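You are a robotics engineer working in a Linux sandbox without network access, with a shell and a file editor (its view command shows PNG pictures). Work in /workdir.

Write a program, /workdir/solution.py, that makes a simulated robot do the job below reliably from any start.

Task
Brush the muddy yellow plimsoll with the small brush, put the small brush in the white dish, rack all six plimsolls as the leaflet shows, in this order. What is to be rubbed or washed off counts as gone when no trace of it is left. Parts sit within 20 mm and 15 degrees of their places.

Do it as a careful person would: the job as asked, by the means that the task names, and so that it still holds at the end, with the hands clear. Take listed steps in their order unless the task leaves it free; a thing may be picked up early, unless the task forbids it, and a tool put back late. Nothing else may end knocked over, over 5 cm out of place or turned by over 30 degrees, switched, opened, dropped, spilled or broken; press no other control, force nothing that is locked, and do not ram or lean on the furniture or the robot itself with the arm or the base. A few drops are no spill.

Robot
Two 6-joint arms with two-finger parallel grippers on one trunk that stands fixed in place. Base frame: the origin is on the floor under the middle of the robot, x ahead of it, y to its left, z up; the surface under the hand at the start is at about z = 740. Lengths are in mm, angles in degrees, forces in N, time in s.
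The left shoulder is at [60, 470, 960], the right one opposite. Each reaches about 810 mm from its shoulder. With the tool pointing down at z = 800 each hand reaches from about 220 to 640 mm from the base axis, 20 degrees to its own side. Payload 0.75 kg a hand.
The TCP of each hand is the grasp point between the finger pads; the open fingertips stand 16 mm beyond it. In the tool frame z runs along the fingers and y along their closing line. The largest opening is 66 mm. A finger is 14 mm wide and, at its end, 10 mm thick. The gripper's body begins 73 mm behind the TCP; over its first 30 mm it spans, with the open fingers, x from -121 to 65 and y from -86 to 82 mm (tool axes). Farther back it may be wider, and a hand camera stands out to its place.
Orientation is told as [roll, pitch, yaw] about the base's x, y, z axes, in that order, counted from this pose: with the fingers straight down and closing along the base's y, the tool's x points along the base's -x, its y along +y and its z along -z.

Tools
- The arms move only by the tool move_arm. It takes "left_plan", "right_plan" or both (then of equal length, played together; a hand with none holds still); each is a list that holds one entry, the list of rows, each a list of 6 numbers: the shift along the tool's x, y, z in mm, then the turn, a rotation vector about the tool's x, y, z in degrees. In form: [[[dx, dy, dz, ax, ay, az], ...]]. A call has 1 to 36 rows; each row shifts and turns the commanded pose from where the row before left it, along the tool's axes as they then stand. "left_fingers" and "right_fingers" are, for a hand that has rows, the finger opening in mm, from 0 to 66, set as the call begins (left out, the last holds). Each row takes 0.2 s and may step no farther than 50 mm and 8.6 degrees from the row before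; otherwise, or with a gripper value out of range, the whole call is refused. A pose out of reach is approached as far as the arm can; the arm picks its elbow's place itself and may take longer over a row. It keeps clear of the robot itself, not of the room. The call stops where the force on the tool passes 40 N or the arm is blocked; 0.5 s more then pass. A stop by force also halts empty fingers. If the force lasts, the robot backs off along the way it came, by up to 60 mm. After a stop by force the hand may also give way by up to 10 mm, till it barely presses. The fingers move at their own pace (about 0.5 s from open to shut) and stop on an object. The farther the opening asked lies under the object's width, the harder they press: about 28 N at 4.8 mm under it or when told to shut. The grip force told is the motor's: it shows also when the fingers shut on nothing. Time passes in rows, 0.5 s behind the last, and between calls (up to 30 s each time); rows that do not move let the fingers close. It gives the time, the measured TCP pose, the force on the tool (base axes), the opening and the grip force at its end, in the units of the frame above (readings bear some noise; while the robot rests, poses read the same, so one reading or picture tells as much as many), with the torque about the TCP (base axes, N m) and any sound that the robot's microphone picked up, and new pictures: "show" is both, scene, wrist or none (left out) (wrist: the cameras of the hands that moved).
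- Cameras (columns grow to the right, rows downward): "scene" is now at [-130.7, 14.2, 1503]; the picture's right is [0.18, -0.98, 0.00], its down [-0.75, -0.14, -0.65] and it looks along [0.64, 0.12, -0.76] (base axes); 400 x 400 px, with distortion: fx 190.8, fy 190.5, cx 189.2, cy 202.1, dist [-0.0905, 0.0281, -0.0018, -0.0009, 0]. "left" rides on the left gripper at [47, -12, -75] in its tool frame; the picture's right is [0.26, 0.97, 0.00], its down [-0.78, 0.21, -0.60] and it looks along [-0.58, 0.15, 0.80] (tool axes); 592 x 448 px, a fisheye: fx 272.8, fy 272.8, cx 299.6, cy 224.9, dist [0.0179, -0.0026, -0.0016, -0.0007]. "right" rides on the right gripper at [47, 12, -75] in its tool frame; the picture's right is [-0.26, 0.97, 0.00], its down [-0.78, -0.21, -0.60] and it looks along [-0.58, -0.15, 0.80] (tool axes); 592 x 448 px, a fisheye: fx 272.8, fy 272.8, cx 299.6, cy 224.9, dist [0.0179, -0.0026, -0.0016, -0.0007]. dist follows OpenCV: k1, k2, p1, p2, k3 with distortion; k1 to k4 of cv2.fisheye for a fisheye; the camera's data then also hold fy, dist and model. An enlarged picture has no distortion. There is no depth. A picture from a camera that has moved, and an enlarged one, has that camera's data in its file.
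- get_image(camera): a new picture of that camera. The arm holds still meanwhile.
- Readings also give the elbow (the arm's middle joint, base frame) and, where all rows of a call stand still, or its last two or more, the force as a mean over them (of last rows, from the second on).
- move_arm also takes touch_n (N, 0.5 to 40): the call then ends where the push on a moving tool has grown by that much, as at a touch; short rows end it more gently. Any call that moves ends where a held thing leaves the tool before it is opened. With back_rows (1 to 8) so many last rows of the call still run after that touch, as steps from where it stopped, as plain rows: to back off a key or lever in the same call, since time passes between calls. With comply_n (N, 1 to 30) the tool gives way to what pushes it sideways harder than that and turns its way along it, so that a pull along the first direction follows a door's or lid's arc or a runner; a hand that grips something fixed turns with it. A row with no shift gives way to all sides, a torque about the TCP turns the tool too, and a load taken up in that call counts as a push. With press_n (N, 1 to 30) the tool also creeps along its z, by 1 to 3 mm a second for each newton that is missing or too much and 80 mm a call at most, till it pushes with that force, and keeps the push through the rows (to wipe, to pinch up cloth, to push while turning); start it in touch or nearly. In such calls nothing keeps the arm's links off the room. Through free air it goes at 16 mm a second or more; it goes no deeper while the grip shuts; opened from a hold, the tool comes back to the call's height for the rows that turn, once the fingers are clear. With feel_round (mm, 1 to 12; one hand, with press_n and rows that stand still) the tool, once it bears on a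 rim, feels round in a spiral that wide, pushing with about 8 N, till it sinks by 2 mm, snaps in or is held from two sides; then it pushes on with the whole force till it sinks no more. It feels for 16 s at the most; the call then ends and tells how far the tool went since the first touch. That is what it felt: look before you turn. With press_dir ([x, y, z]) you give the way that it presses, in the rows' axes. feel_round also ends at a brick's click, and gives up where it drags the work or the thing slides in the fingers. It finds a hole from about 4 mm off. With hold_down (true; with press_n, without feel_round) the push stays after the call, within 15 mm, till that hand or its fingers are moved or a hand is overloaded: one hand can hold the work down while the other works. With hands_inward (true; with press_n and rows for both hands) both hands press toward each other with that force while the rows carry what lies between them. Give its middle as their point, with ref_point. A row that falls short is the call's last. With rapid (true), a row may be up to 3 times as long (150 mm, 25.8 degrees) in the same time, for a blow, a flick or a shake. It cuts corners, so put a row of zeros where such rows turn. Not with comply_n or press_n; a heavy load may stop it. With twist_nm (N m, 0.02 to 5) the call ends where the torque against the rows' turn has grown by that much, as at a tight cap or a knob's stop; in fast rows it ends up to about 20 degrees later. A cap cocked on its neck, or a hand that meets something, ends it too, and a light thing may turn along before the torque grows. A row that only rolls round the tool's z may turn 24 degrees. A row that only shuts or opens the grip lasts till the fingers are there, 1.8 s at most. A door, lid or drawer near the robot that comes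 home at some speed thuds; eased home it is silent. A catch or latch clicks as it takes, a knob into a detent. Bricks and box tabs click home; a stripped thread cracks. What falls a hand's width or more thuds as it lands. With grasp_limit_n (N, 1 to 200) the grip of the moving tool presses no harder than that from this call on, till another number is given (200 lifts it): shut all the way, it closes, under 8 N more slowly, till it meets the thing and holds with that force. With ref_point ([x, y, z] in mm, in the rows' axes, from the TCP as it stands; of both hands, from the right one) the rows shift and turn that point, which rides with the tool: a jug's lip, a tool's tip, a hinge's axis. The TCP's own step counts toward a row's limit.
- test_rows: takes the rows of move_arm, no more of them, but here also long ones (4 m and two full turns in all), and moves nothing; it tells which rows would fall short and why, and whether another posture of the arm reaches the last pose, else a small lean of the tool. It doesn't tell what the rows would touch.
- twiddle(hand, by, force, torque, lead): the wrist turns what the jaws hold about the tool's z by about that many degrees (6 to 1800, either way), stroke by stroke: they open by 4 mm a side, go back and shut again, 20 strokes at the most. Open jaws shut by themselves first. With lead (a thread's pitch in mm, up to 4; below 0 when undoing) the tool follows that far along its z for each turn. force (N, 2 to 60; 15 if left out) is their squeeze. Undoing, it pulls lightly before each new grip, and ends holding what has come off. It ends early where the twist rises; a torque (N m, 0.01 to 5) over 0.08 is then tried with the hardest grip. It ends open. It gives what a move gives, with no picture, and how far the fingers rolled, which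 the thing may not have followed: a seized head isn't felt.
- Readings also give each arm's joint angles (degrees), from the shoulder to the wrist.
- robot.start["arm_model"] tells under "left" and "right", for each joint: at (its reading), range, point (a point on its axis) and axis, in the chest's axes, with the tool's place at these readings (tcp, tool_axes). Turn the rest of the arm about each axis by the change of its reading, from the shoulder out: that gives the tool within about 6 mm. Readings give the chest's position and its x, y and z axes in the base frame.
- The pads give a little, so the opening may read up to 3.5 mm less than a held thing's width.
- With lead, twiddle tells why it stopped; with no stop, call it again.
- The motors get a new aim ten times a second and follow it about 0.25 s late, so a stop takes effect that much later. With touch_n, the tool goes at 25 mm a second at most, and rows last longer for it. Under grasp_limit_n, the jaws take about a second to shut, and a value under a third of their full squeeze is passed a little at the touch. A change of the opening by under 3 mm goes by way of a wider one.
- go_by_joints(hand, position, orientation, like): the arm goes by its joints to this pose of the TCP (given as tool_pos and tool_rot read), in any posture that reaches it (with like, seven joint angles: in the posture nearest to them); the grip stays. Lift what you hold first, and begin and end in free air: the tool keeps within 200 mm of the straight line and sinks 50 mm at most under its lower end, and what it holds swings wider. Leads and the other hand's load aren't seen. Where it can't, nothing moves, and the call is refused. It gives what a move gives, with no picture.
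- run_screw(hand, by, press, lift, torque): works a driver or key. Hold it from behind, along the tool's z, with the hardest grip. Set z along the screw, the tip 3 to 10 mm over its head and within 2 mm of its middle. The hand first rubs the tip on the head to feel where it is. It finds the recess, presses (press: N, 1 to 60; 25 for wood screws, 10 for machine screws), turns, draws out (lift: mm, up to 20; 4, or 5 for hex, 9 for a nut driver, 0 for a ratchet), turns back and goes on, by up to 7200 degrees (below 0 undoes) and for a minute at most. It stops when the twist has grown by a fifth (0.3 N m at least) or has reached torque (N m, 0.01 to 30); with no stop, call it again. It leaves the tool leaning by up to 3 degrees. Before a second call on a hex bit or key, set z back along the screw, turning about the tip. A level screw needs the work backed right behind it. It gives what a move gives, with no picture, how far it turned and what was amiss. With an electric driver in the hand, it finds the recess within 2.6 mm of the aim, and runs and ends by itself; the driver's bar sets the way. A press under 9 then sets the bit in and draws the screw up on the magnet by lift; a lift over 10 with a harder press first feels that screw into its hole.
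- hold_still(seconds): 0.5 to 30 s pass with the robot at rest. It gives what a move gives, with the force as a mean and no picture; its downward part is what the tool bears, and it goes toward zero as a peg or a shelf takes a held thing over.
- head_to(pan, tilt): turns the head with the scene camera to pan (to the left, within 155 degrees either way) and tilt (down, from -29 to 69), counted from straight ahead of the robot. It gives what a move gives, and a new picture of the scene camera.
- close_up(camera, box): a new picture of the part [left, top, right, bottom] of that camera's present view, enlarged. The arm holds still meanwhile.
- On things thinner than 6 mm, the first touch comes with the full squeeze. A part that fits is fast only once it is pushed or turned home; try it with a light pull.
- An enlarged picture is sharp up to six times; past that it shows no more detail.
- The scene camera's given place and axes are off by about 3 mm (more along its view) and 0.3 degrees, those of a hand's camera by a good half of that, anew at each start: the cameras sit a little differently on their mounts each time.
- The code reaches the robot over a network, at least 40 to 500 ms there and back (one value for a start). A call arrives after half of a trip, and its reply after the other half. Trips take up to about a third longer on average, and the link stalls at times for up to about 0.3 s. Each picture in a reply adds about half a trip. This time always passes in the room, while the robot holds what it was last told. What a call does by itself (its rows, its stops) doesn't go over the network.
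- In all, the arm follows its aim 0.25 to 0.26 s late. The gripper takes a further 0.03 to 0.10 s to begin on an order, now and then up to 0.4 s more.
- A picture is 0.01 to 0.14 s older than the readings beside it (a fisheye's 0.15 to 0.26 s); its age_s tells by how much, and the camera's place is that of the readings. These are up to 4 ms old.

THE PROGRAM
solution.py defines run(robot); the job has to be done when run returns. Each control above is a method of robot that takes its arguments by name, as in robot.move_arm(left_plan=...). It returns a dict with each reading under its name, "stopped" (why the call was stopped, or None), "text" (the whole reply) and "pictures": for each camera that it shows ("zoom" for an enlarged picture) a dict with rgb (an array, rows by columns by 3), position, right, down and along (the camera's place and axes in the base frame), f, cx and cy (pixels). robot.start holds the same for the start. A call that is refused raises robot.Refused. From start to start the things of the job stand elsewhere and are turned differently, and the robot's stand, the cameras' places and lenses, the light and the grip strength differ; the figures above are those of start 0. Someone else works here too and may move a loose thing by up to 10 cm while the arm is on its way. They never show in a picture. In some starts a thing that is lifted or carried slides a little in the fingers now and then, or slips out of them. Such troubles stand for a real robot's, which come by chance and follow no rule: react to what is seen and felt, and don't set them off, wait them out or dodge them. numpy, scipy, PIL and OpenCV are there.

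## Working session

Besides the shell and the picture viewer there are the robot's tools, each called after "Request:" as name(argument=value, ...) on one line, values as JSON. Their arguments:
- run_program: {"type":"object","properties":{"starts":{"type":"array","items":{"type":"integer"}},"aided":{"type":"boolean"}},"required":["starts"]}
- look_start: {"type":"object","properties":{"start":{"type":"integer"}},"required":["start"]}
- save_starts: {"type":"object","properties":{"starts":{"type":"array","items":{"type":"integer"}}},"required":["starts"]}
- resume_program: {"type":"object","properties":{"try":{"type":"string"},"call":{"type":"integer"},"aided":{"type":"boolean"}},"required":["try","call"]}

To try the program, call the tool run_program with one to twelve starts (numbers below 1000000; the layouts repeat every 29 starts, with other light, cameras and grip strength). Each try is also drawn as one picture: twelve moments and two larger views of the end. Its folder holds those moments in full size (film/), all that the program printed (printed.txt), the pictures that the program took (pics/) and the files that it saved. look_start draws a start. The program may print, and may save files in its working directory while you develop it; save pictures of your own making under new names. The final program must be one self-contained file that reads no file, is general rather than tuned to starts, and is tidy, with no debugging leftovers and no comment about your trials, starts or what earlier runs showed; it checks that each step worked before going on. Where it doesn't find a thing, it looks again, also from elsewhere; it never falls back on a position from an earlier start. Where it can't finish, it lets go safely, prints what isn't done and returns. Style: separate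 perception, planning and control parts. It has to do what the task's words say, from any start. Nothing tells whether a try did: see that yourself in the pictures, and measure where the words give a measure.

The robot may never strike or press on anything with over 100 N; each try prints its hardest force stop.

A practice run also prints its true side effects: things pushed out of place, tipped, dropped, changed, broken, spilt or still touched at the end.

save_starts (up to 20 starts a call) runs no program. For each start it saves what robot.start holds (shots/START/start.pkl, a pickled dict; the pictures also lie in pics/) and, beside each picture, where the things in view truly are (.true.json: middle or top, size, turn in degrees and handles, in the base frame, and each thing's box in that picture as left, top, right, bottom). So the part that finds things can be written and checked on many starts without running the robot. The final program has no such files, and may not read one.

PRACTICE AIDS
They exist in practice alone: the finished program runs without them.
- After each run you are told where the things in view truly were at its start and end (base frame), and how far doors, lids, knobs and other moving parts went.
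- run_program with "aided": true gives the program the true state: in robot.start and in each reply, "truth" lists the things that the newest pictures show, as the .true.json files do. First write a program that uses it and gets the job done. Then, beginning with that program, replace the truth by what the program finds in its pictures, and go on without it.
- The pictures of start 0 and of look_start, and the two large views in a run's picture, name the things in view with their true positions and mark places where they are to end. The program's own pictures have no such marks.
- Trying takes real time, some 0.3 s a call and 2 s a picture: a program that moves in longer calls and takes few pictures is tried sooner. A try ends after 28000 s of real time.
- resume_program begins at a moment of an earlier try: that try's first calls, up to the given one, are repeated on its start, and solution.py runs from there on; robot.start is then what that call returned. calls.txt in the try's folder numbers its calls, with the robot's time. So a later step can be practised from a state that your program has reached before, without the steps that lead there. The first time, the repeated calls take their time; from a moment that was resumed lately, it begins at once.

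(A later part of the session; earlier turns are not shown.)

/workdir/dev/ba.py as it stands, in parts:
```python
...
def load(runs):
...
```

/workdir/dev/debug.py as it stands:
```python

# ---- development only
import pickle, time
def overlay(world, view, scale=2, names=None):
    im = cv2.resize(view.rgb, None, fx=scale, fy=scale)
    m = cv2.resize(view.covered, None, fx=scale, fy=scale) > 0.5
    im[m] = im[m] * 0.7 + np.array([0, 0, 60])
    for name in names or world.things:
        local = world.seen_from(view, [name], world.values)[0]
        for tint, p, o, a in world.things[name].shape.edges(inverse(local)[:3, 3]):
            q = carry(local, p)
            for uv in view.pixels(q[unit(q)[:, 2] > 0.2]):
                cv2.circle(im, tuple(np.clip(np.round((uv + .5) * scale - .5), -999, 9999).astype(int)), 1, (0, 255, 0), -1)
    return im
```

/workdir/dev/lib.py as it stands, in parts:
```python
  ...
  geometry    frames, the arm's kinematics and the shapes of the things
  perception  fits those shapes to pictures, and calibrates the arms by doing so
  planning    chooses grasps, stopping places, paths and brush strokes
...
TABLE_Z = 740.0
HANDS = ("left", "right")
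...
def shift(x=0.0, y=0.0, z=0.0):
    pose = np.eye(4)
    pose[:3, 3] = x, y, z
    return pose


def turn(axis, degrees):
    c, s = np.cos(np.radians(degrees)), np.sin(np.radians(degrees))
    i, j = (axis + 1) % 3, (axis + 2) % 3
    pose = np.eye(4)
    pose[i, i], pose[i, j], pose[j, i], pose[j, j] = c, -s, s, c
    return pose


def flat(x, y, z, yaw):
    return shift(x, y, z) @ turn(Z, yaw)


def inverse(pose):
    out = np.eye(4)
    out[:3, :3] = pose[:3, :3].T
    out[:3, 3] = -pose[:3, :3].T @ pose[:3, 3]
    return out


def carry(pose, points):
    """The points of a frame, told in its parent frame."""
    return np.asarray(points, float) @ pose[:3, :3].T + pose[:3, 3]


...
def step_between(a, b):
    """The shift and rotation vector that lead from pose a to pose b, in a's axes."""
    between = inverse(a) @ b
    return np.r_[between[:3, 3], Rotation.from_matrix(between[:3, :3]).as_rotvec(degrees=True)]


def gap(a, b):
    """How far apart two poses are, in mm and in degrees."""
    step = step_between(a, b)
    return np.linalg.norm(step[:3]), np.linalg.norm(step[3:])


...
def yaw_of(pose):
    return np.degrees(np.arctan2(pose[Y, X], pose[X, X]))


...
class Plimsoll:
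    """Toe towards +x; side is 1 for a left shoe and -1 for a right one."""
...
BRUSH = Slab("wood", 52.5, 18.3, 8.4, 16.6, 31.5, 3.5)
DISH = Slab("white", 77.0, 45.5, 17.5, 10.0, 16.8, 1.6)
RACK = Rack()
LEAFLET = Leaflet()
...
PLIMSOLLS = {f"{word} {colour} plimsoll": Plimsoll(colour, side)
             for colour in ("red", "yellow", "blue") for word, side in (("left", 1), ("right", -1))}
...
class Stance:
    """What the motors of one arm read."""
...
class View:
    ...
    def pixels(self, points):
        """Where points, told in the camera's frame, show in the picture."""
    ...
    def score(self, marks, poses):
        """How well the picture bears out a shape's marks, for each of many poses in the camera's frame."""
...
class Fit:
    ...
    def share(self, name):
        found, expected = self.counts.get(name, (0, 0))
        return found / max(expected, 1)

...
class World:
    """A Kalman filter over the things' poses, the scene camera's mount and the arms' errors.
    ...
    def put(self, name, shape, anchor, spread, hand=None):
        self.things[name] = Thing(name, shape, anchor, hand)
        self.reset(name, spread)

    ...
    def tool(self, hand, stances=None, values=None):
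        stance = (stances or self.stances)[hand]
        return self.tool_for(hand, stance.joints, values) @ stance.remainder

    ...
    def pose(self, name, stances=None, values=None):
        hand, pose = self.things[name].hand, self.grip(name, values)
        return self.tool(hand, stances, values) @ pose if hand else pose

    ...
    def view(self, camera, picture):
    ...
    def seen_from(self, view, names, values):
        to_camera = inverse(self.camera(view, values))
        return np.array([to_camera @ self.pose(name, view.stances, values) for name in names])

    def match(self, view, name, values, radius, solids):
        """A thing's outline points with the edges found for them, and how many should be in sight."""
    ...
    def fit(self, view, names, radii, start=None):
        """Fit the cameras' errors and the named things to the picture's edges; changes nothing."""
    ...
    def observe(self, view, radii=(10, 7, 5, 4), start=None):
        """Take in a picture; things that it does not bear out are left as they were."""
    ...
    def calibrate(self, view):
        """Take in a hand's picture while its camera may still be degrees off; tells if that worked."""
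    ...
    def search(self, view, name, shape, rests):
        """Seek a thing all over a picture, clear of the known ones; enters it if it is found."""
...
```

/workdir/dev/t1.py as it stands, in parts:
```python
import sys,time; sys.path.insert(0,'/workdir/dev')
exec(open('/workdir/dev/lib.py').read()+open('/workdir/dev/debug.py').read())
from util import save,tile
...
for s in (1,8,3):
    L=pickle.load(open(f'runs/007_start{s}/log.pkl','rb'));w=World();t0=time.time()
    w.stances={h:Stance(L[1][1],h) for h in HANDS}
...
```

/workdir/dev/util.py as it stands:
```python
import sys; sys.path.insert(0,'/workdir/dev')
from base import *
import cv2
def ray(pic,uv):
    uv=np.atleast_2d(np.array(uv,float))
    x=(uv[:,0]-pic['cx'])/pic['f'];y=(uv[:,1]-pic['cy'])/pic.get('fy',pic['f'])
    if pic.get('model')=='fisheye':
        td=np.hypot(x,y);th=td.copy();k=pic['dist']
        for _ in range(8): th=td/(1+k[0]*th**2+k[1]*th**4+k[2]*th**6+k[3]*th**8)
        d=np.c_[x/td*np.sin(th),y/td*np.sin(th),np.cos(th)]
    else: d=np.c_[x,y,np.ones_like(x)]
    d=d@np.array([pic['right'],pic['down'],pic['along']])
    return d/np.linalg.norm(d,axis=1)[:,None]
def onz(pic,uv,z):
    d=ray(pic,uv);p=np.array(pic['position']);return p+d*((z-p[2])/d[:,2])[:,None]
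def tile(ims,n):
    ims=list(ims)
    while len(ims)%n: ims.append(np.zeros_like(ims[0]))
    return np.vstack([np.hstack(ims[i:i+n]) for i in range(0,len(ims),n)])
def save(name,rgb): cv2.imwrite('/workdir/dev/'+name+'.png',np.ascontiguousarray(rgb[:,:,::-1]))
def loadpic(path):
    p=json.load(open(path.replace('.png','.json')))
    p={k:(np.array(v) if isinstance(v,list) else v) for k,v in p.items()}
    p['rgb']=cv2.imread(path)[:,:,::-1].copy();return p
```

View /workdir/dev/m.png

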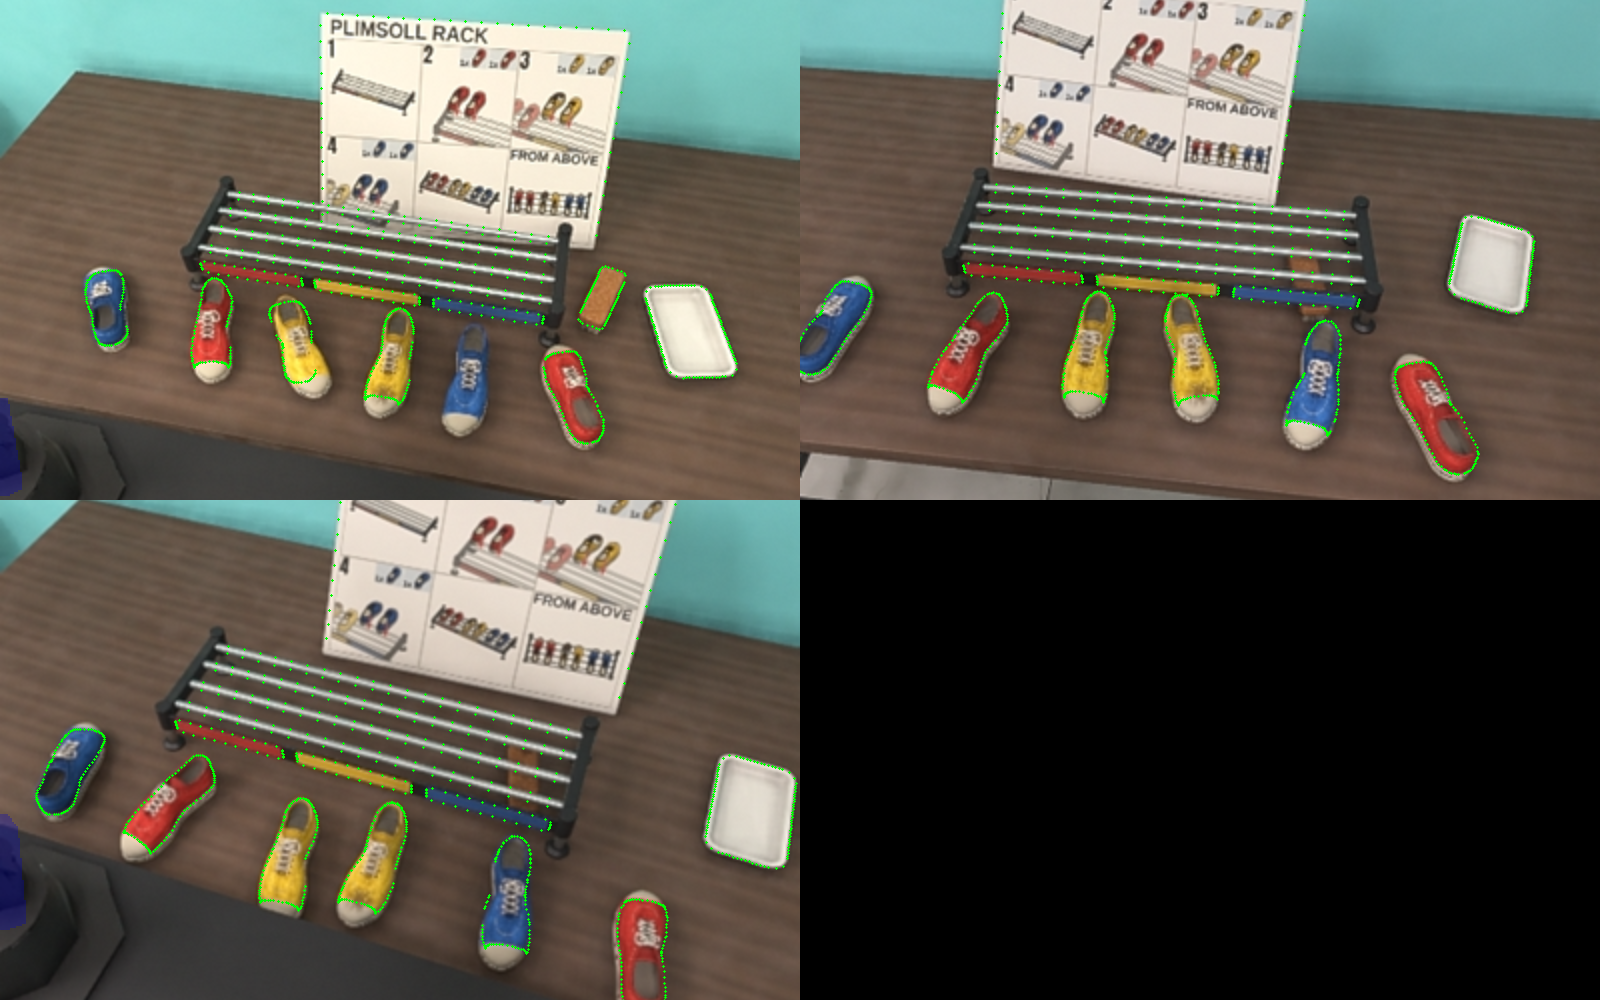

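View /workdir/start0/pics/000_scene.png

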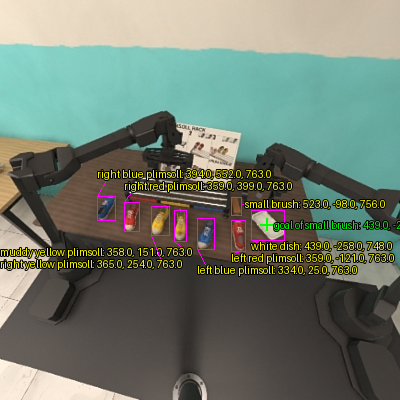

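```bash
cd /workdir; cat > dev/t2.py <<'E'
import sys,time; sys.path.insert(0,'/workdir/dev')
exec(open('/workdir/dev/lib.py').read()+open('/workdir/dev/debug.py').read())
from util import save,tile
np.set_printoptions(precision=2,suppress=True,linewidth=170)
ims=[]
def quality(w,v,name,shape,pose):
    saved = w.values.copy(), w.spread.copy(), dict(w.slots), dict(w.things)
    w.put(name,shape,pose,w.UNKNOWN)
    f=w.fit(v,[name],(14,10,7,5,4)); 
    rows,exp=w.match(v,name,f.values,8,[])
    loc=w.seen_from(v,[name],f.values)[0]
    miss=((v.pixels(carry(loc,rows[:,:3]))-rows[:,3:5])*rows[:,5:]).sum(1)
    sc=v.score(shape.marks,loc[None])[0]
    w.values,w.spread,w.slots,w.things=saved
    return np.array([f.share(name),np.exp(-miss**2/2).sum()/max(exp,1),np.median(abs(miss)),sc,exp])
for s in (1,8,3):
    L=pickle.load(open(f'runs/007_start{s}/log.pkl','rb'));w=World();t0=time.time()
    w.stances={h:Stance(L[1][1],h) for h in HANDS}
    T={t['name'].replace('muddy','left'):t for t in [o for t,o in L if t=='scene'][0]['truth']}
    V=[w.view('scene',o['pictures']['zoom']) for t,o in L if t=='z6']
    for n,sh in PLIMSOLLS.items():
        t=T[n];p=flat(*t['centre'][:2],740,t['yaw'])
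        v=min(V,key=lambda v:abs(v.pixels(carry(inverse(v.pose),[p[:3,3]]))-200).max())
        print(s,n,quality(w,v,n,sh,p),quality(w,v,n,Plimsoll(sh.colour,-sh.side),p),quality(w,v,n,sh,p@turn(Z,180)))
        w.put(n,sh,p,w.UNKNOWN)
    for v in V: w.observe(v)
    ims+=[overlay(w,v,1) for v in V]
    if s==1: ims2=[np.dstack([v.tints[k] for k in('red','yellow','blue')])*255 for v in V]
save('m',tile(ims+[i.astype(np.uint8) for i in ims2],4))
E
OMP_NUM_THREADS=1 python3 dev/t2.py
```

```text
1 left red plimsoll [ 0.96  0.88  0.22  0.94 98.  ] [ 0.56  0.48  1.07  0.88 98.  ] [  0.15   0.12   2.36   0.41 108.  ]
1 right red plimsoll [  0.93   0.88   0.19   0.96 103.  ] [  0.62   0.55   0.72   0.92 110.  ] [  0.38   0.28   2.07   0.45 100.  ]
1 left yellow plimsoll [  0.91   0.85   0.19   0.79 102.  ] [  0.56   0.49   0.77   0.71 111.  ] [ 0.29  0.24  1.17  0.3  85.  ]
1 right yellow plimsoll [  0.91   0.8    0.33   0.84 113.  ] [  0.57   0.48   0.81   0.8  111.  ] [ 0.17  0.11  1.91  0.32 94.  ]
1 left blue plimsoll [  0.92   0.86   0.25   0.93 112.  ] [  0.5    0.43   1.12   0.78 113.  ] [ 0.21  0.18  2.07  0.33 97.  ]
1 right blue plimsoll [  0.95   0.84   0.4    0.79 104.  ] [ 0.53  0.45  1.34  0.73 89.  ] [  0.24   0.22   2.14   0.49 115.  ]
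8 left red plimsoll [ 0.91  0.83  0.23  0.96 77.  ] [ 0.6   0.47  1.03  0.89 68.  ] [ 0.26  0.19  2.2   0.55 91.  ]
8 right red plimsoll [  0.92   0.87   0.21   0.98 106.  ] [  0.66   0.56   0.73   0.94 105.  ] [ 0.31  0.22  2.39  0.64 95.  ]
8 left yellow plimsoll [  0.92   0.84   0.25   0.84 107.  ] [  0.57   0.47   0.89   0.76 103.  ] [ 0.17  0.15  2.46  0.32 84.  ]
8 right yellow plimsoll [  0.94   0.85   0.22   0.87 111.  ] [  0.6    0.51   0.86   0.8  102.  ] [ 0.17  0.15  2.61  0.31 88.  ]
8 left blue plimsoll [  0.94   0.84   0.31   0.93 111.  ] [  0.54   0.46   0.9    0.84 110.  ] [ 0.31  0.24  1.51  0.34 75.  ]
8 right blue plimsoll [  0.93   0.84   0.23   0.81 101.  ] [ 0.6   0.49  0.99  0.78 97.  ] [  0.25   0.2    1.45   0.39 104.  ]
3 left red plimsoll [ 1.    0.91  0.21  0.96 95.  ] [ 0.54  0.45  1.12  0.89 91.  ] [  0.26   0.22   1.89   0.58 104.  ]
3 right red plimsoll [  0.94   0.87   0.19   0.96 103.  ] [  0.68   0.58   0.6    0.91 103.  ] [ 0.41  0.33  2.02  0.66 97.  ]
3 left yellow plimsoll [  0.92   0.83   0.23   0.74 104.  ] [ 0.64  0.53  0.85  0.62 99.  ] [ 0.31  0.27  1.52  0.31 65.  ]
3 right yellow plimsoll [  0.95   0.86   0.28   0.65 103.  ] [  0.61   0.51   0.89   0.62 108.  ] [ 0.22  0.18  3.28  0.44 87.  ]
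3 left blue plimsoll [  0.93   0.86   0.21   0.93 107.  ] [  0.6    0.54   0.52   0.8  105.  ] [ 0.25  0.21  2.24  0.4  80.  ]
3 right blue plimsoll [  0.87   0.83   0.18   0.8  102.  ] [ 0.61  0.52  0.93  0.76 97.  ] [  0.3    0.21   1.22   0.39 105.  ]
```

View /workdir/dev/m.png

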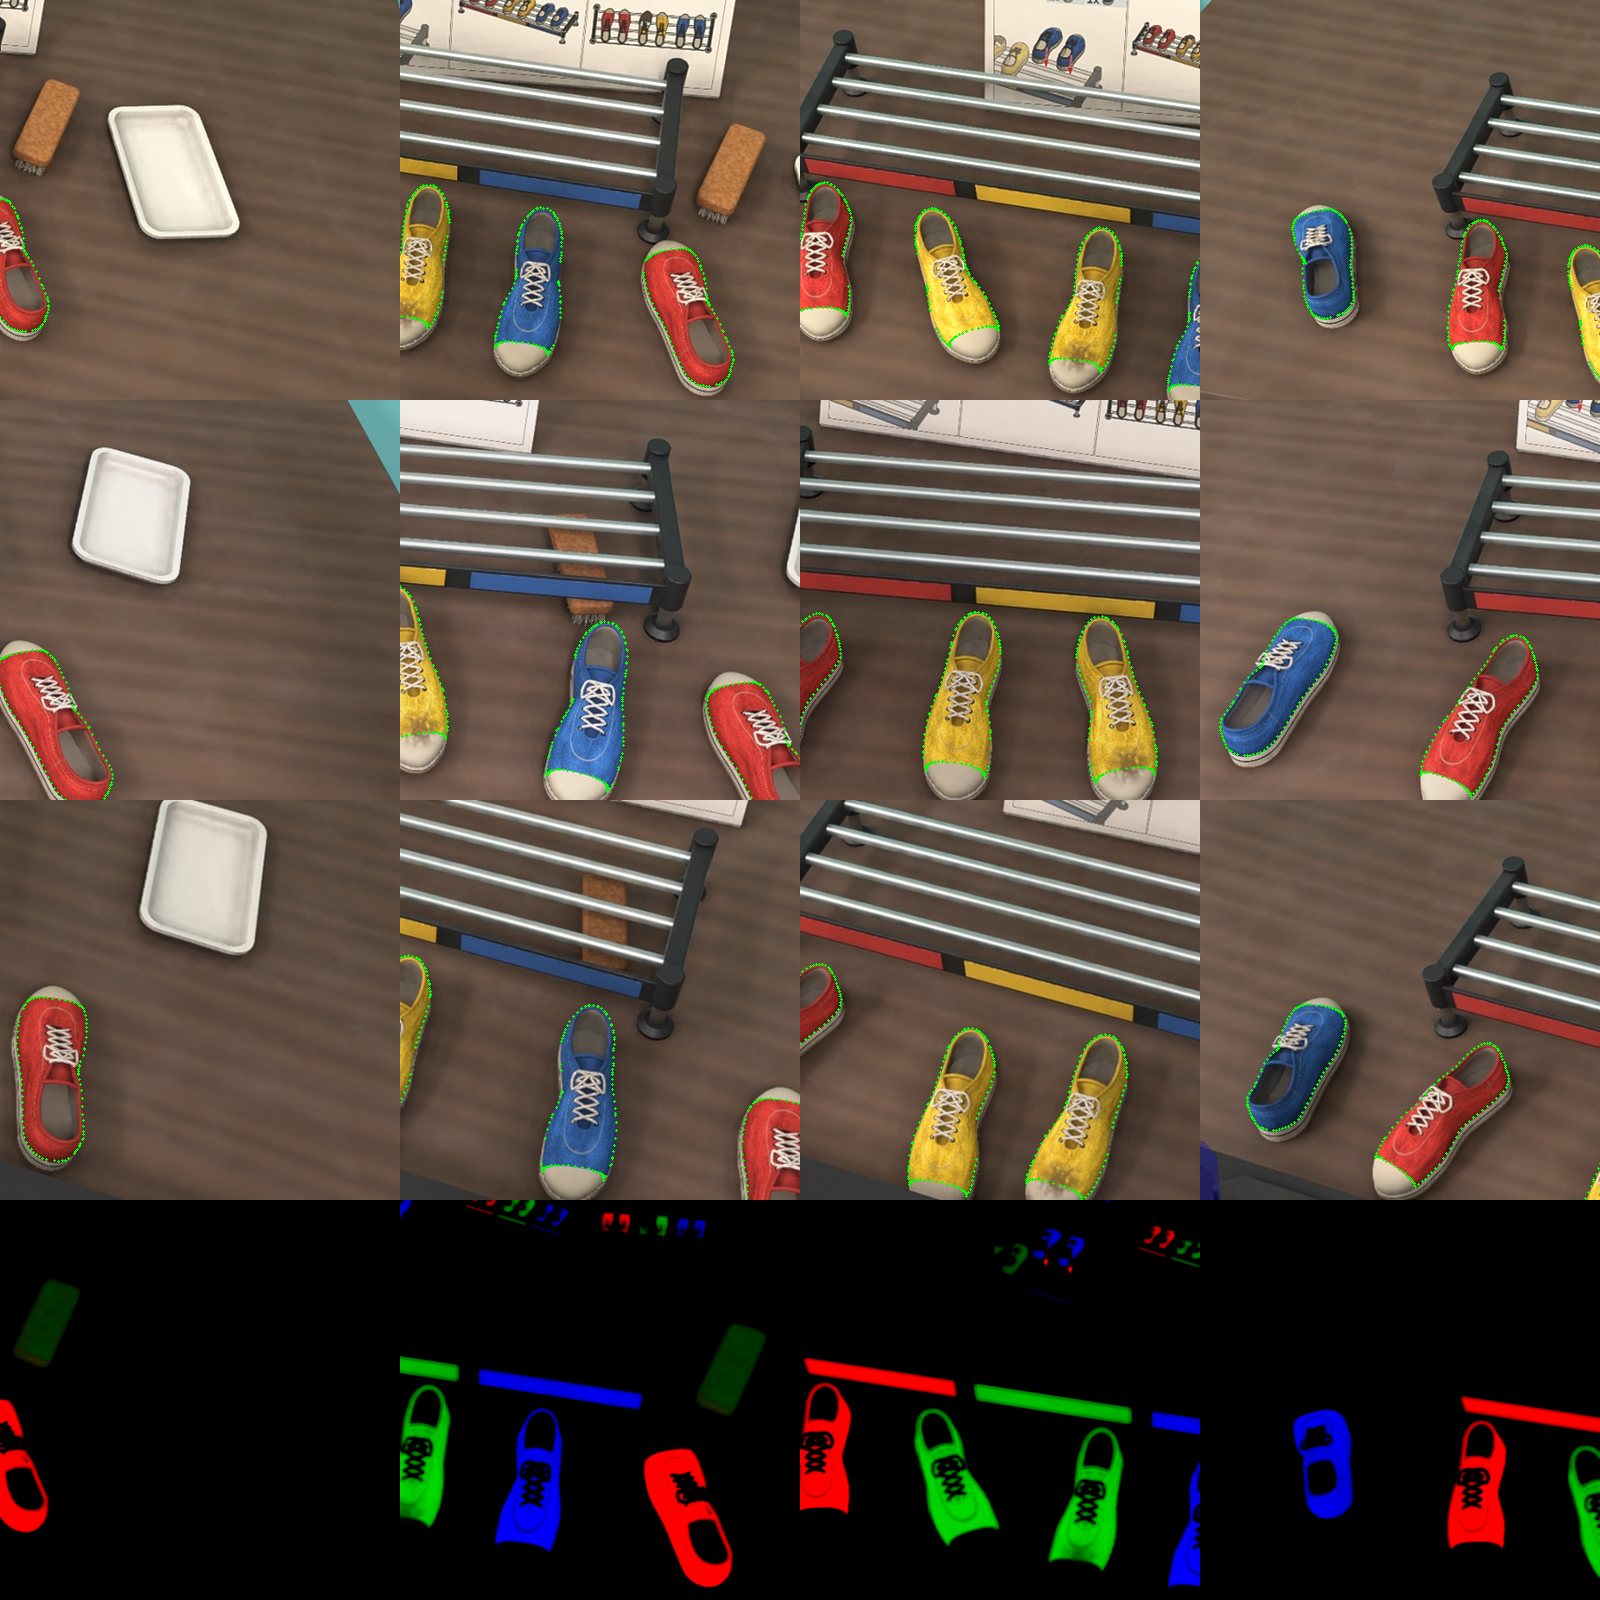

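```bash
cd /workdir; cat > dev/t3.py <<'E'
import sys,time; sys.path.insert(0,'/workdir/dev')
exec(open('/workdir/dev/lib.py').read()+open('/workdir/dev/debug.py').read())
from util import save,tile
np.set_printoptions(precision=1,suppress=True,linewidth=190)
ims=[]
for s in map(int,sys.argv[1:]):
    L=pickle.load(open(f'runs/007_start{s}/log.pkl','rb'));w=World();t0=time.time()
    w.stances={h:Stance(L[1][1],h) for h in HANDS}
    T={t['name'].replace('muddy','left'):t for t in [o for t,o in L if t=='scene'][0]['truth']}
    v=w.view('scene',[o for t,o in L if t=='z2'][0]['pictures']['zoom'])
    for n,sh in [('rack',RACK),('leaflet',LEAFLET),('dish',DISH),('brush',BRUSH)]: w.search(v,n,sh,[shift(z=TABLE_Z)])
    for n,sh in PLIMSOLLS.items(): w.put(n,sh,flat(*T[n]['centre'][:2],740,T[n]['yaw']),w.UNKNOWN)
    for t,o in L:
        if t=='z6': w.observe(w.view('scene',o['pictures']['zoom']))
    done=set();k=0
    for t,o in L:
        if t!='view': continue
        h=o['cmd'][0];w.stances={h:Stance(o,h) for h in HANDS};t0=time.time()
        v=w.view(h,o['pictures'][h]);before=w.tool(h)
        if h not in done:
            ok=w.calibrate(v);print('calibrate',h,ok)
            if ok: done.add(h)
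            f=w.fit(v,list(w.things),(4,))
        else: f=w.observe(v)
        print(h,'tcp step',step_between(before,w.tool(h)),'err',np.array(gap(w.stances[h].tool,w.tool(h))),' '.join(f'{a}/{b}' for a,b in f.counts.values()),round(time.time()-t0,1))
        if k%16<4: ims.append(overlay(w,v,1))
        k+=1
    for n in PLIMSOLLS: print(n,w.pose(n)[:3,3],round(yaw_of(w.pose(n)),1),T[n]['centre'],T[n]['yaw'])
    for h in ('left','right','scene'): print(w.values[w.slots[h]])
    print(w.pose('rack')[:3,3],yaw_of(w.pose('rack')))
save('m',tile(ims[:9],3))
E
OMP_NUM_THREADS=1 python3 dev/t3.py 1 3
```

```text
calibrate left True
left tcp step [ 2.9  2.4 -2.2 -0.4  0.1  0.3] err [4.3 0.5] 23/36 17/24 0/0 0/0 0/0 44/44 0/0 14/14 0/0 82/90 1.8
left tcp step [1.1 1.4 2.2 0.1 0.5 0.1] err [5.  0.3] 84/96 4/7 0/0 0/0 0/0 101/105 14/14 59/62 0/0 82/97 0.8
left tcp step [ 2.1  0.4 -2.2  0.2 -0.4 -0.2] err [4.9 0.3] 143/184 17/25 0/0 0/0 0/0 84/99 90/102 93/106 45/50 51/67 0.9
left tcp step [ 0.1 -1.4  0.3  0.1 -0.  -0. ] err [6.1 0.2] 105/119 0/0 72/72 0/0 87/100 0/0 91/101 96/100 88/98 0/0 0.9
left tcp step [-0.1  0.2 -0.2  0.  -0.  -0.1] err [5.6 0.2] 96/135 0/1 88/88 7/7 91/101 0/0 91/101 0/0 72/80 0/0 0.9
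left tcp step [-0.1 -0.1  0.2  0.  -0.  -0. ] err [6.1 0.2] 90/96 1/1 46/46 0/0 83/100 16/16 78/86 96/98 89/99 0/0 1.0
left tcp step [ 0.  -0.3 -0.1 -0.  -0.   0. ] err [6.3 0.2] 23/35 0/0 0/0 0/0 35/43 29/29 55/62 95/99 48/58 0/0 0.8
left tcp step [0.4 0.2 0.  0.  0.1 0. ] err [6.2 0.2] 102/103 7/9 0/0 0/0 46/52 85/101 64/72 88/104 81/86 31/31 1.0
left tcp step [-0.1 -0.2  0.1 -0.  -0.  -0. ] err [6.6 0.3] 37/37 0/0 0/13 0/0 0/41 92/100 0/0 31/31 0/0 76/83 0.8
left tcp step [-0.  -0.1  0.   0.  -0.   0. ] err [6.3 0.2] 52/57 1/5 11/11 23/23 60/68 0/0 37/39 0/0 99/103 0/0 0.8
left tcp step [ 0.1  0.1 -0.1 -0.   0.   0. ] err [7.1 0.3] 23/35 0/1 0/0 0/0 0/0 0/0 0/0 0/0 0/0 74/81 0.6
left tcp step [ 0.1 -0.2 -0.1 -0.  -0.   0. ] err [6.2 0.3] 37/37 0/5 0/0 0/0 0/0 58/65 20/20 75/77 0/0 64/75 0.8
left tcp step [ 0.  -0.1 -0.1 -0.  -0.  -0. ] err [5.8 0.2] 0/0 0/0 91/91 37/38 91/100 0/0 0/0 0/0 35/35 4/24 0.7
left tcp step [ 0.1  0.   0.   0.  -0.   0. ] err [6.1 0.3] 102/113 3/3 0/0 0/0 0/0 22/22 68/70 79/82 34/34 0/0 0.8
left tcp step [-0.  0. -0.  0.  0.  0.] err [6.  0.3] 23/24 0/14 0/0 0/0 0/0 73/81 100/101 98/103 38/38 62/71 0.9
left tcp step [ 0.   0.  -0.1  0.   0.   0. ] err [6.4 0.3] 152/157 0/4 0/0 2/2 39/39 0/0 83/84 0/0 97/101 0/0 0.8
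calibrate right True
right tcp step [ 1.8 -6.4 -0.6  3.5  3.6  1.4] err [6.7 5.3] 150/156 0/0 94/94 21/21 95/99 0/0 37/37 4/8 44/44 0/0 2.1
right tcp step [-2.5  0.2 -0.9 -0.2 -0.1 -0. ] err [3.9 5.1] 150/154 8/12 52/52 60/60 0/0 52/73 44/66 71/96 29/35 26/31 0.9
right tcp step [-0.1 -2.9 -0.1  0.   0.3 -0.1] err [11.8  4.9] 153/161 8/16 46/48 52/53 0/0 0/0 44/44 0/0 47/59 0/0 0.8
right tcp step [ 0.5 -1.3  0.4  0.   0.1  0. ] err [6.4 5.6] 106/107 0/0 21/21 54/60 94/101 63/86 79/99 70/98 89/100 81/101 1.0
right tcp step [ 0.3 -0.3  0.5  0.   0.   0.1] err [13.4  5.6] 166/178 0/9 0/0 0/0 0/0 57/64 85/98 63/78 72/78 59/62 0.9
right tcp step [-0.8  0.5  0.1 -0.1  0.  -0. ] err [4.3 5.4] 5/5 9/11 78/78 60/60 33/33 0/0 0/0 0/0 27/27 0/0 0.7
right tcp step [-0.3 -0.3  0.4  0.2  0.   0.1] err [13.6  5.8] 95/101 0/0 0/0 0/0 22/27 88/98 69/80 81/98 93/93 19/19 0.9
right tcp step [ 0.2 -0.2 -0.1 -0.   0.  -0. ] err [7.4 5.6] 66/71 0/0 0/0 25/25 90/90 0/0 0/0 0/0 41/41 0/0 0.7
right tcp step [ 0.1  0.6  0.3 -0.   0.   0. ] err [11.4  5.1] 238/244 0/2 0/0 14/14 79/84 0/0 29/33 0/0 61/61 0/0 0.8
right tcp step [-0.1 -0.1  0.  -0.   0.  -0. ] err [6.7 5.8] 57/59 6/7 44/44 43/43 95/95 0/0 0/0 0/0 36/36 0/0 0.8
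right tcp step [ 0.3 -0.1  0.1  0.   0.1 -0. ] err [8.7 5.2] 74/102 5/5 72/72 31/31 57/65 0/0 49/54 0/0 95/104 0/0 0.9
right tcp step [ 0.  -0.1 -0.  -0.  -0.  -0. ] err [10.3  5.6] 58/60 0/0 0/0 0/0 0/0 54/63 51/64 54/68 96/99 62/76 0.8
right tcp step [ 0.  -0.1 -0.   0.   0.  -0. ] err [15.2  5.7] 165/171 2/8 4/61 0/0 0/0 49/57 85/98 79/93 47/53 0/0 0.8
right tcp step [ 0. -0. -0. -0.  0.  0.] err [6.9 5.7] 175/186 0/1 94/94 29/29 108/108 31/34 46/46 27/35 51/51 2/23 0.9
right tcp step [0.1 0.1 0.  0.  0.  0. ] err [13.1  5.3] 32/32 0/0 56/56 16/16 94/100 0/0 37/41 0/0 60/64 0/0 0.8
right tcp step [ 0.2 -0.2  0.1  0.   0.  -0. ] err [4.3 5.5] 0/3 0/0 61/76 60/60 10/10 0/0 0/0 0/0 0/0 0/0 0.6
left red plimsoll [366.5 -83.2 739.9] 22.0 [369.0, -89.0, 763.0] 22.0
right red plimsoll [364.1 399.3 739.9] -164.2 [367.0, 394.0, 763.0] -165.0
left yellow plimsoll [360.5 150.7 740.2] -176.9 [363.0, 146.0, 763.0] -177.0
right yellow plimsoll [361.5 274.5 740.3] -148.0 [364.0, 270.0, 763.0] -148.0
left blue plimsoll [355.3  48.1 739.7] -177.1 [358.0, 42.0, 763.0] -177.0
right blue plimsoll [381.  564.8 739.9] 32.3 [384.0, 559.0, 763.0] 31.0
[-0.1 -0.1 -0.1 -0.1  0.1 -0.3 -4.   4.2 -1.2  0.1  0.3  0.  -2.6  0.6  0.2  0.  -0.2  0. ]
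[ 0.7  0.6 -0.3 -3.5  3.9  1.  10.2  8.6  0.1 -0.2 -0.1  0.2  0.9  0.4 -0.6  0.1 -0.2  0. ]
[-1.7 -1.1 -3.9 -0.1 -0.3 -0.2]
[529.7 206.1 740. ] 0.22193031101784258
calibrate left True
left tcp step [ 2.4  6.5  3.5 -3.7  2.3 -0.1] err [7.8 4.4] 21/25 0/7 2/65 0/3 0/0 30/30 44/45 84/90 0/0 0/0 1.8
left tcp step [-1.4 -1.  -3.   0.4 -0.3  0. ] err [4.1 3.7] 151/157 1/3 5/5 1/6 100/100 0/0 0/0 0/0 49/49 0/0 0.7
left tcp step [-0.3 -0.9  0.2 -0.1 -0.1  0. ] err [9.5 4.4] 0/0 1/12 0/0 0/0 0/0 76/86 49/54 75/84 0/0 68/84 0.7
left tcp step [ 0.2 -0.2  0.  -0.  -0.  -0. ] err [6.  4.3] 70/70 0/0 0/0 8/9 75/84 0/0 50/58 98/101 53/61 0/0 0.8
left tcp step [-0.1  0.1  0.2 -0.1  0.1 -0. ] err [11.1  4.1] 175/209 1/14 92/92 3/21 0/0 37/37 103/112 69/78 45/46 0/0 0.9
left tcp step [ 0.2  0.1 -0.4 -0.   0.   0. ] err [3.9 4.3] 185/194 2/8 40/40 22/25 54/58 87/88 61/70 42/52 48/62 2/2 1.0
left tcp step [ 0.1 -0.   0.2  0.  -0.1  0.1] err [5.7 4.5] 57/80 0/8 36/36 0/29 30/45 0/0 79/93 68/79 82/92 0/8 0.8
left tcp step [ 0.1 -0.1 -0.1  0.  -0.  -0. ] err [4.7 3.9] 65/70 0/0 63/63 0/1 49/60 0/0 7/7 0/0 97/103 0/0 0.7
left tcp step [ 0.1 -0.1 -0.  -0.   0.  -0. ] err [9.8 4.2] 1/53 0/5 11/11 0/0 90/100 0/0 0/0 0/0 12/12 0/0 0.6
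left tcp step [-0.   0.   0.1  0.  -0.   0. ] err [6.1 4.2] 142/142 3/8 0/0 0/4 0/0 36/36 98/102 78/84 56/62 6/6 0.8
left tcp step [-0.3 -0.3  0.1 -0.  -0.  -0. ] err [1.6 4.7] 42/48 0/0 0/0 0/0 36/49 80/91 37/51 65/86 40/40 15/15 0.8
left tcp step [ 0. -0.  0.  0. -0. -0.] err [4.9 4.2] 56/65 0/9 43/43 0/2 0/0 0/0 86/87 47/51 46/46 0/0 0.8
left tcp step [ 0.1 -0.1  0.  -0.   0.   0. ] err [7.1 4.5] 4/4 1/13 0/0 0/4 84/96 0/0 85/90 58/58 88/99 0/0 0.7
left tcp step [ 0.   0.  -0.1  0.  -0.   0. ] err [5.4 4.2] 107/112 2/6 0/0 1/28 1/1 93/100 82/83 104/108 35/35 23/23 0.8
left tcp step [ 0.2  0.2  0.1 -0.   0.   0. ] err [8.4 4.3] 60/69 0/0 94/94 0/33 0/0 0/0 26/27 0/0 21/26 0/0 0.6
left tcp step [ 0.1  0.1 -0.6 -0.1  0.1 -0. ] err [4.2 4.3] 121/121 5/14 0/0 0/0 0/0 20/20 0/0 0/0 0/0 82/82 0.6
calibrate right True
right tcp step [-0.8  0.2 -4.4  0.6 -0.8  1.1] err [4.5 1.5] 170/194 0/0 0/0 0/41 0/0 76/85 82/99 62/84 94/102 60/83 2.0
right tcp step [-1.5 -0.2  0.7  0.2 -0.1 -0.1] err [3.9 1.5] 11/12 0/0 7/7 0/0 79/79 60/63 44/61 60/77 56/63 50/70 1.1
right tcp step [-0.7 -1.4  1.   0.3 -0.1  0.3] err [1.9 1.4] 21/21 0/0 0/0 0/0 105/108 0/0 0/0 0/0 31/31 0/0 0.8
right tcp step [ 0.7 -0.5  0.1  0.1 -0.1  0. ] err [2.6 1.4] 21/21 0/0 94/94 0/0 97/98 0/0 0/0 0/0 56/56 0/0 0.9
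right tcp step [ 0.3  0.2  0.2  0.  -0.   0. ] err [4.9 1.6] 193/235 0/19 30/30 0/48 28/28 0/0 52/56 19/27 97/107 0/0 1.1
right tcp step [ 0.5 -0.2  0.  -0.   0.   0. ] err [3.5 1.4] 40/45 0/0 0/0 0/3 49/56 63/72 68/77 59/68 89/92 19/21 1.1
right tcp step [ 0.2  0.2  0.2  0.  -0.1 -0. ] err [2.9 1.5] 115/140 3/5 18/24 9/26 90/98 80/94 63/97 54/77 81/98 47/70 1.1
right tcp step [-0.  -0.   0.1 -0.   0.   0. ] err [3.1 1.5] 73/82 0/1 0/0 0/4 46/50 62/71 61/72 54/59 98/102 62/67 1.0
right tcp step [-0. -0.  0.  0. -0.  0.] err [6.6 1.6] 3/20 9/28 37/37 0/0 99/99 2/2 40/52 17/20 48/60 0/0 0.9
right tcp step [ 0.1  0.  -0.   0.  -0.   0. ] err [3.4 1.5] 19/22 0/0 26/26 0/0 59/71 0/0 0/0 0/0 93/98 0/0 0.9
right tcp step [ 0.1  0.   0.1  0.  -0.   0. ] err [5.8 1.6] 31/35 0/3 0/0 0/0 55/66 0/0 14/15 0/0 96/102 0/0 0.9
right tcp step [-0.1 -0.1  0.1 -0.   0.   0. ] err [2.2 1.5] 172/183 0/10 34/34 11/22 102/102 0/0 0/0 0/0 50/50 0/0 1.0
right tcp step [ 0.  0.  0. -0. -0. -0.] err [4.  1.5] 18/19 0/0 73/73 0/0 77/86 0/0 0/0 0/0 24/26 0/0 0.8
right tcp step [ 0.1 -0.1  0.  -0.  -0.  -0. ] err [3.2 1.4] 84/88 0/0 0/0 0/4 33/33 0/0 54/54 1/1 85/90 0/0 0.8
right tcp step [-0.2  0.2  0.2 -0.  -0.   0. ] err [6.  1.6] 168/178 0/11 79/79 0/25 32/35 0/0 92/105 67/68 56/60 0/0 1.0
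right tcp step [ 0.1  0.   0.   0.  -0.   0. ] err [3.2 1.4] 38/38 0/0 94/94 10/12 47/47 0/0 40/40 0/0 69/69 0/0 0.9
left red plimsoll [ 298.1 -114.6  740. ] 8.4 [300.0, -115.0, 763.0] 8.0
right red plimsoll [295.9 450.4 739.9] 165.0 [299.0, 451.0, 763.0] 165.0
left yellow plimsoll [302.5 186.8 740.2] -177.8 [305.0, 187.0, 763.0] -178.0
right yellow plimsoll [274.1 279.9 740.3] -170.8 [277.0, 281.0, 763.0] -171.0
left blue plimsoll [305.3  31.2 739.7] -169.6 [307.0, 32.0, 763.0] -170.0
right blue plimsoll [315.7 598.5 739.8] 12.6 [319.0, 598.0, 763.0] 12.0
[-1.   0.1  0.   3.5 -0.6 -0.6 -5.2  3.7 -1.5 -0.4 -0.1  0.2  1.7 -0.4 -0.2 -0.1  0.   0. ]
[ 0.1 -0.1  0.3  0.1 -1.1  1.1 -3.1 -2.2  0.2  0.1  0.   0.  -0.  -1.3 -1.8 -0.  -0.3  0. ]
[ 0.6  0.3  4.1 -0.2 -0.1  0.2]
[479.7 250.7 739.9] 0.2793116899004677
```

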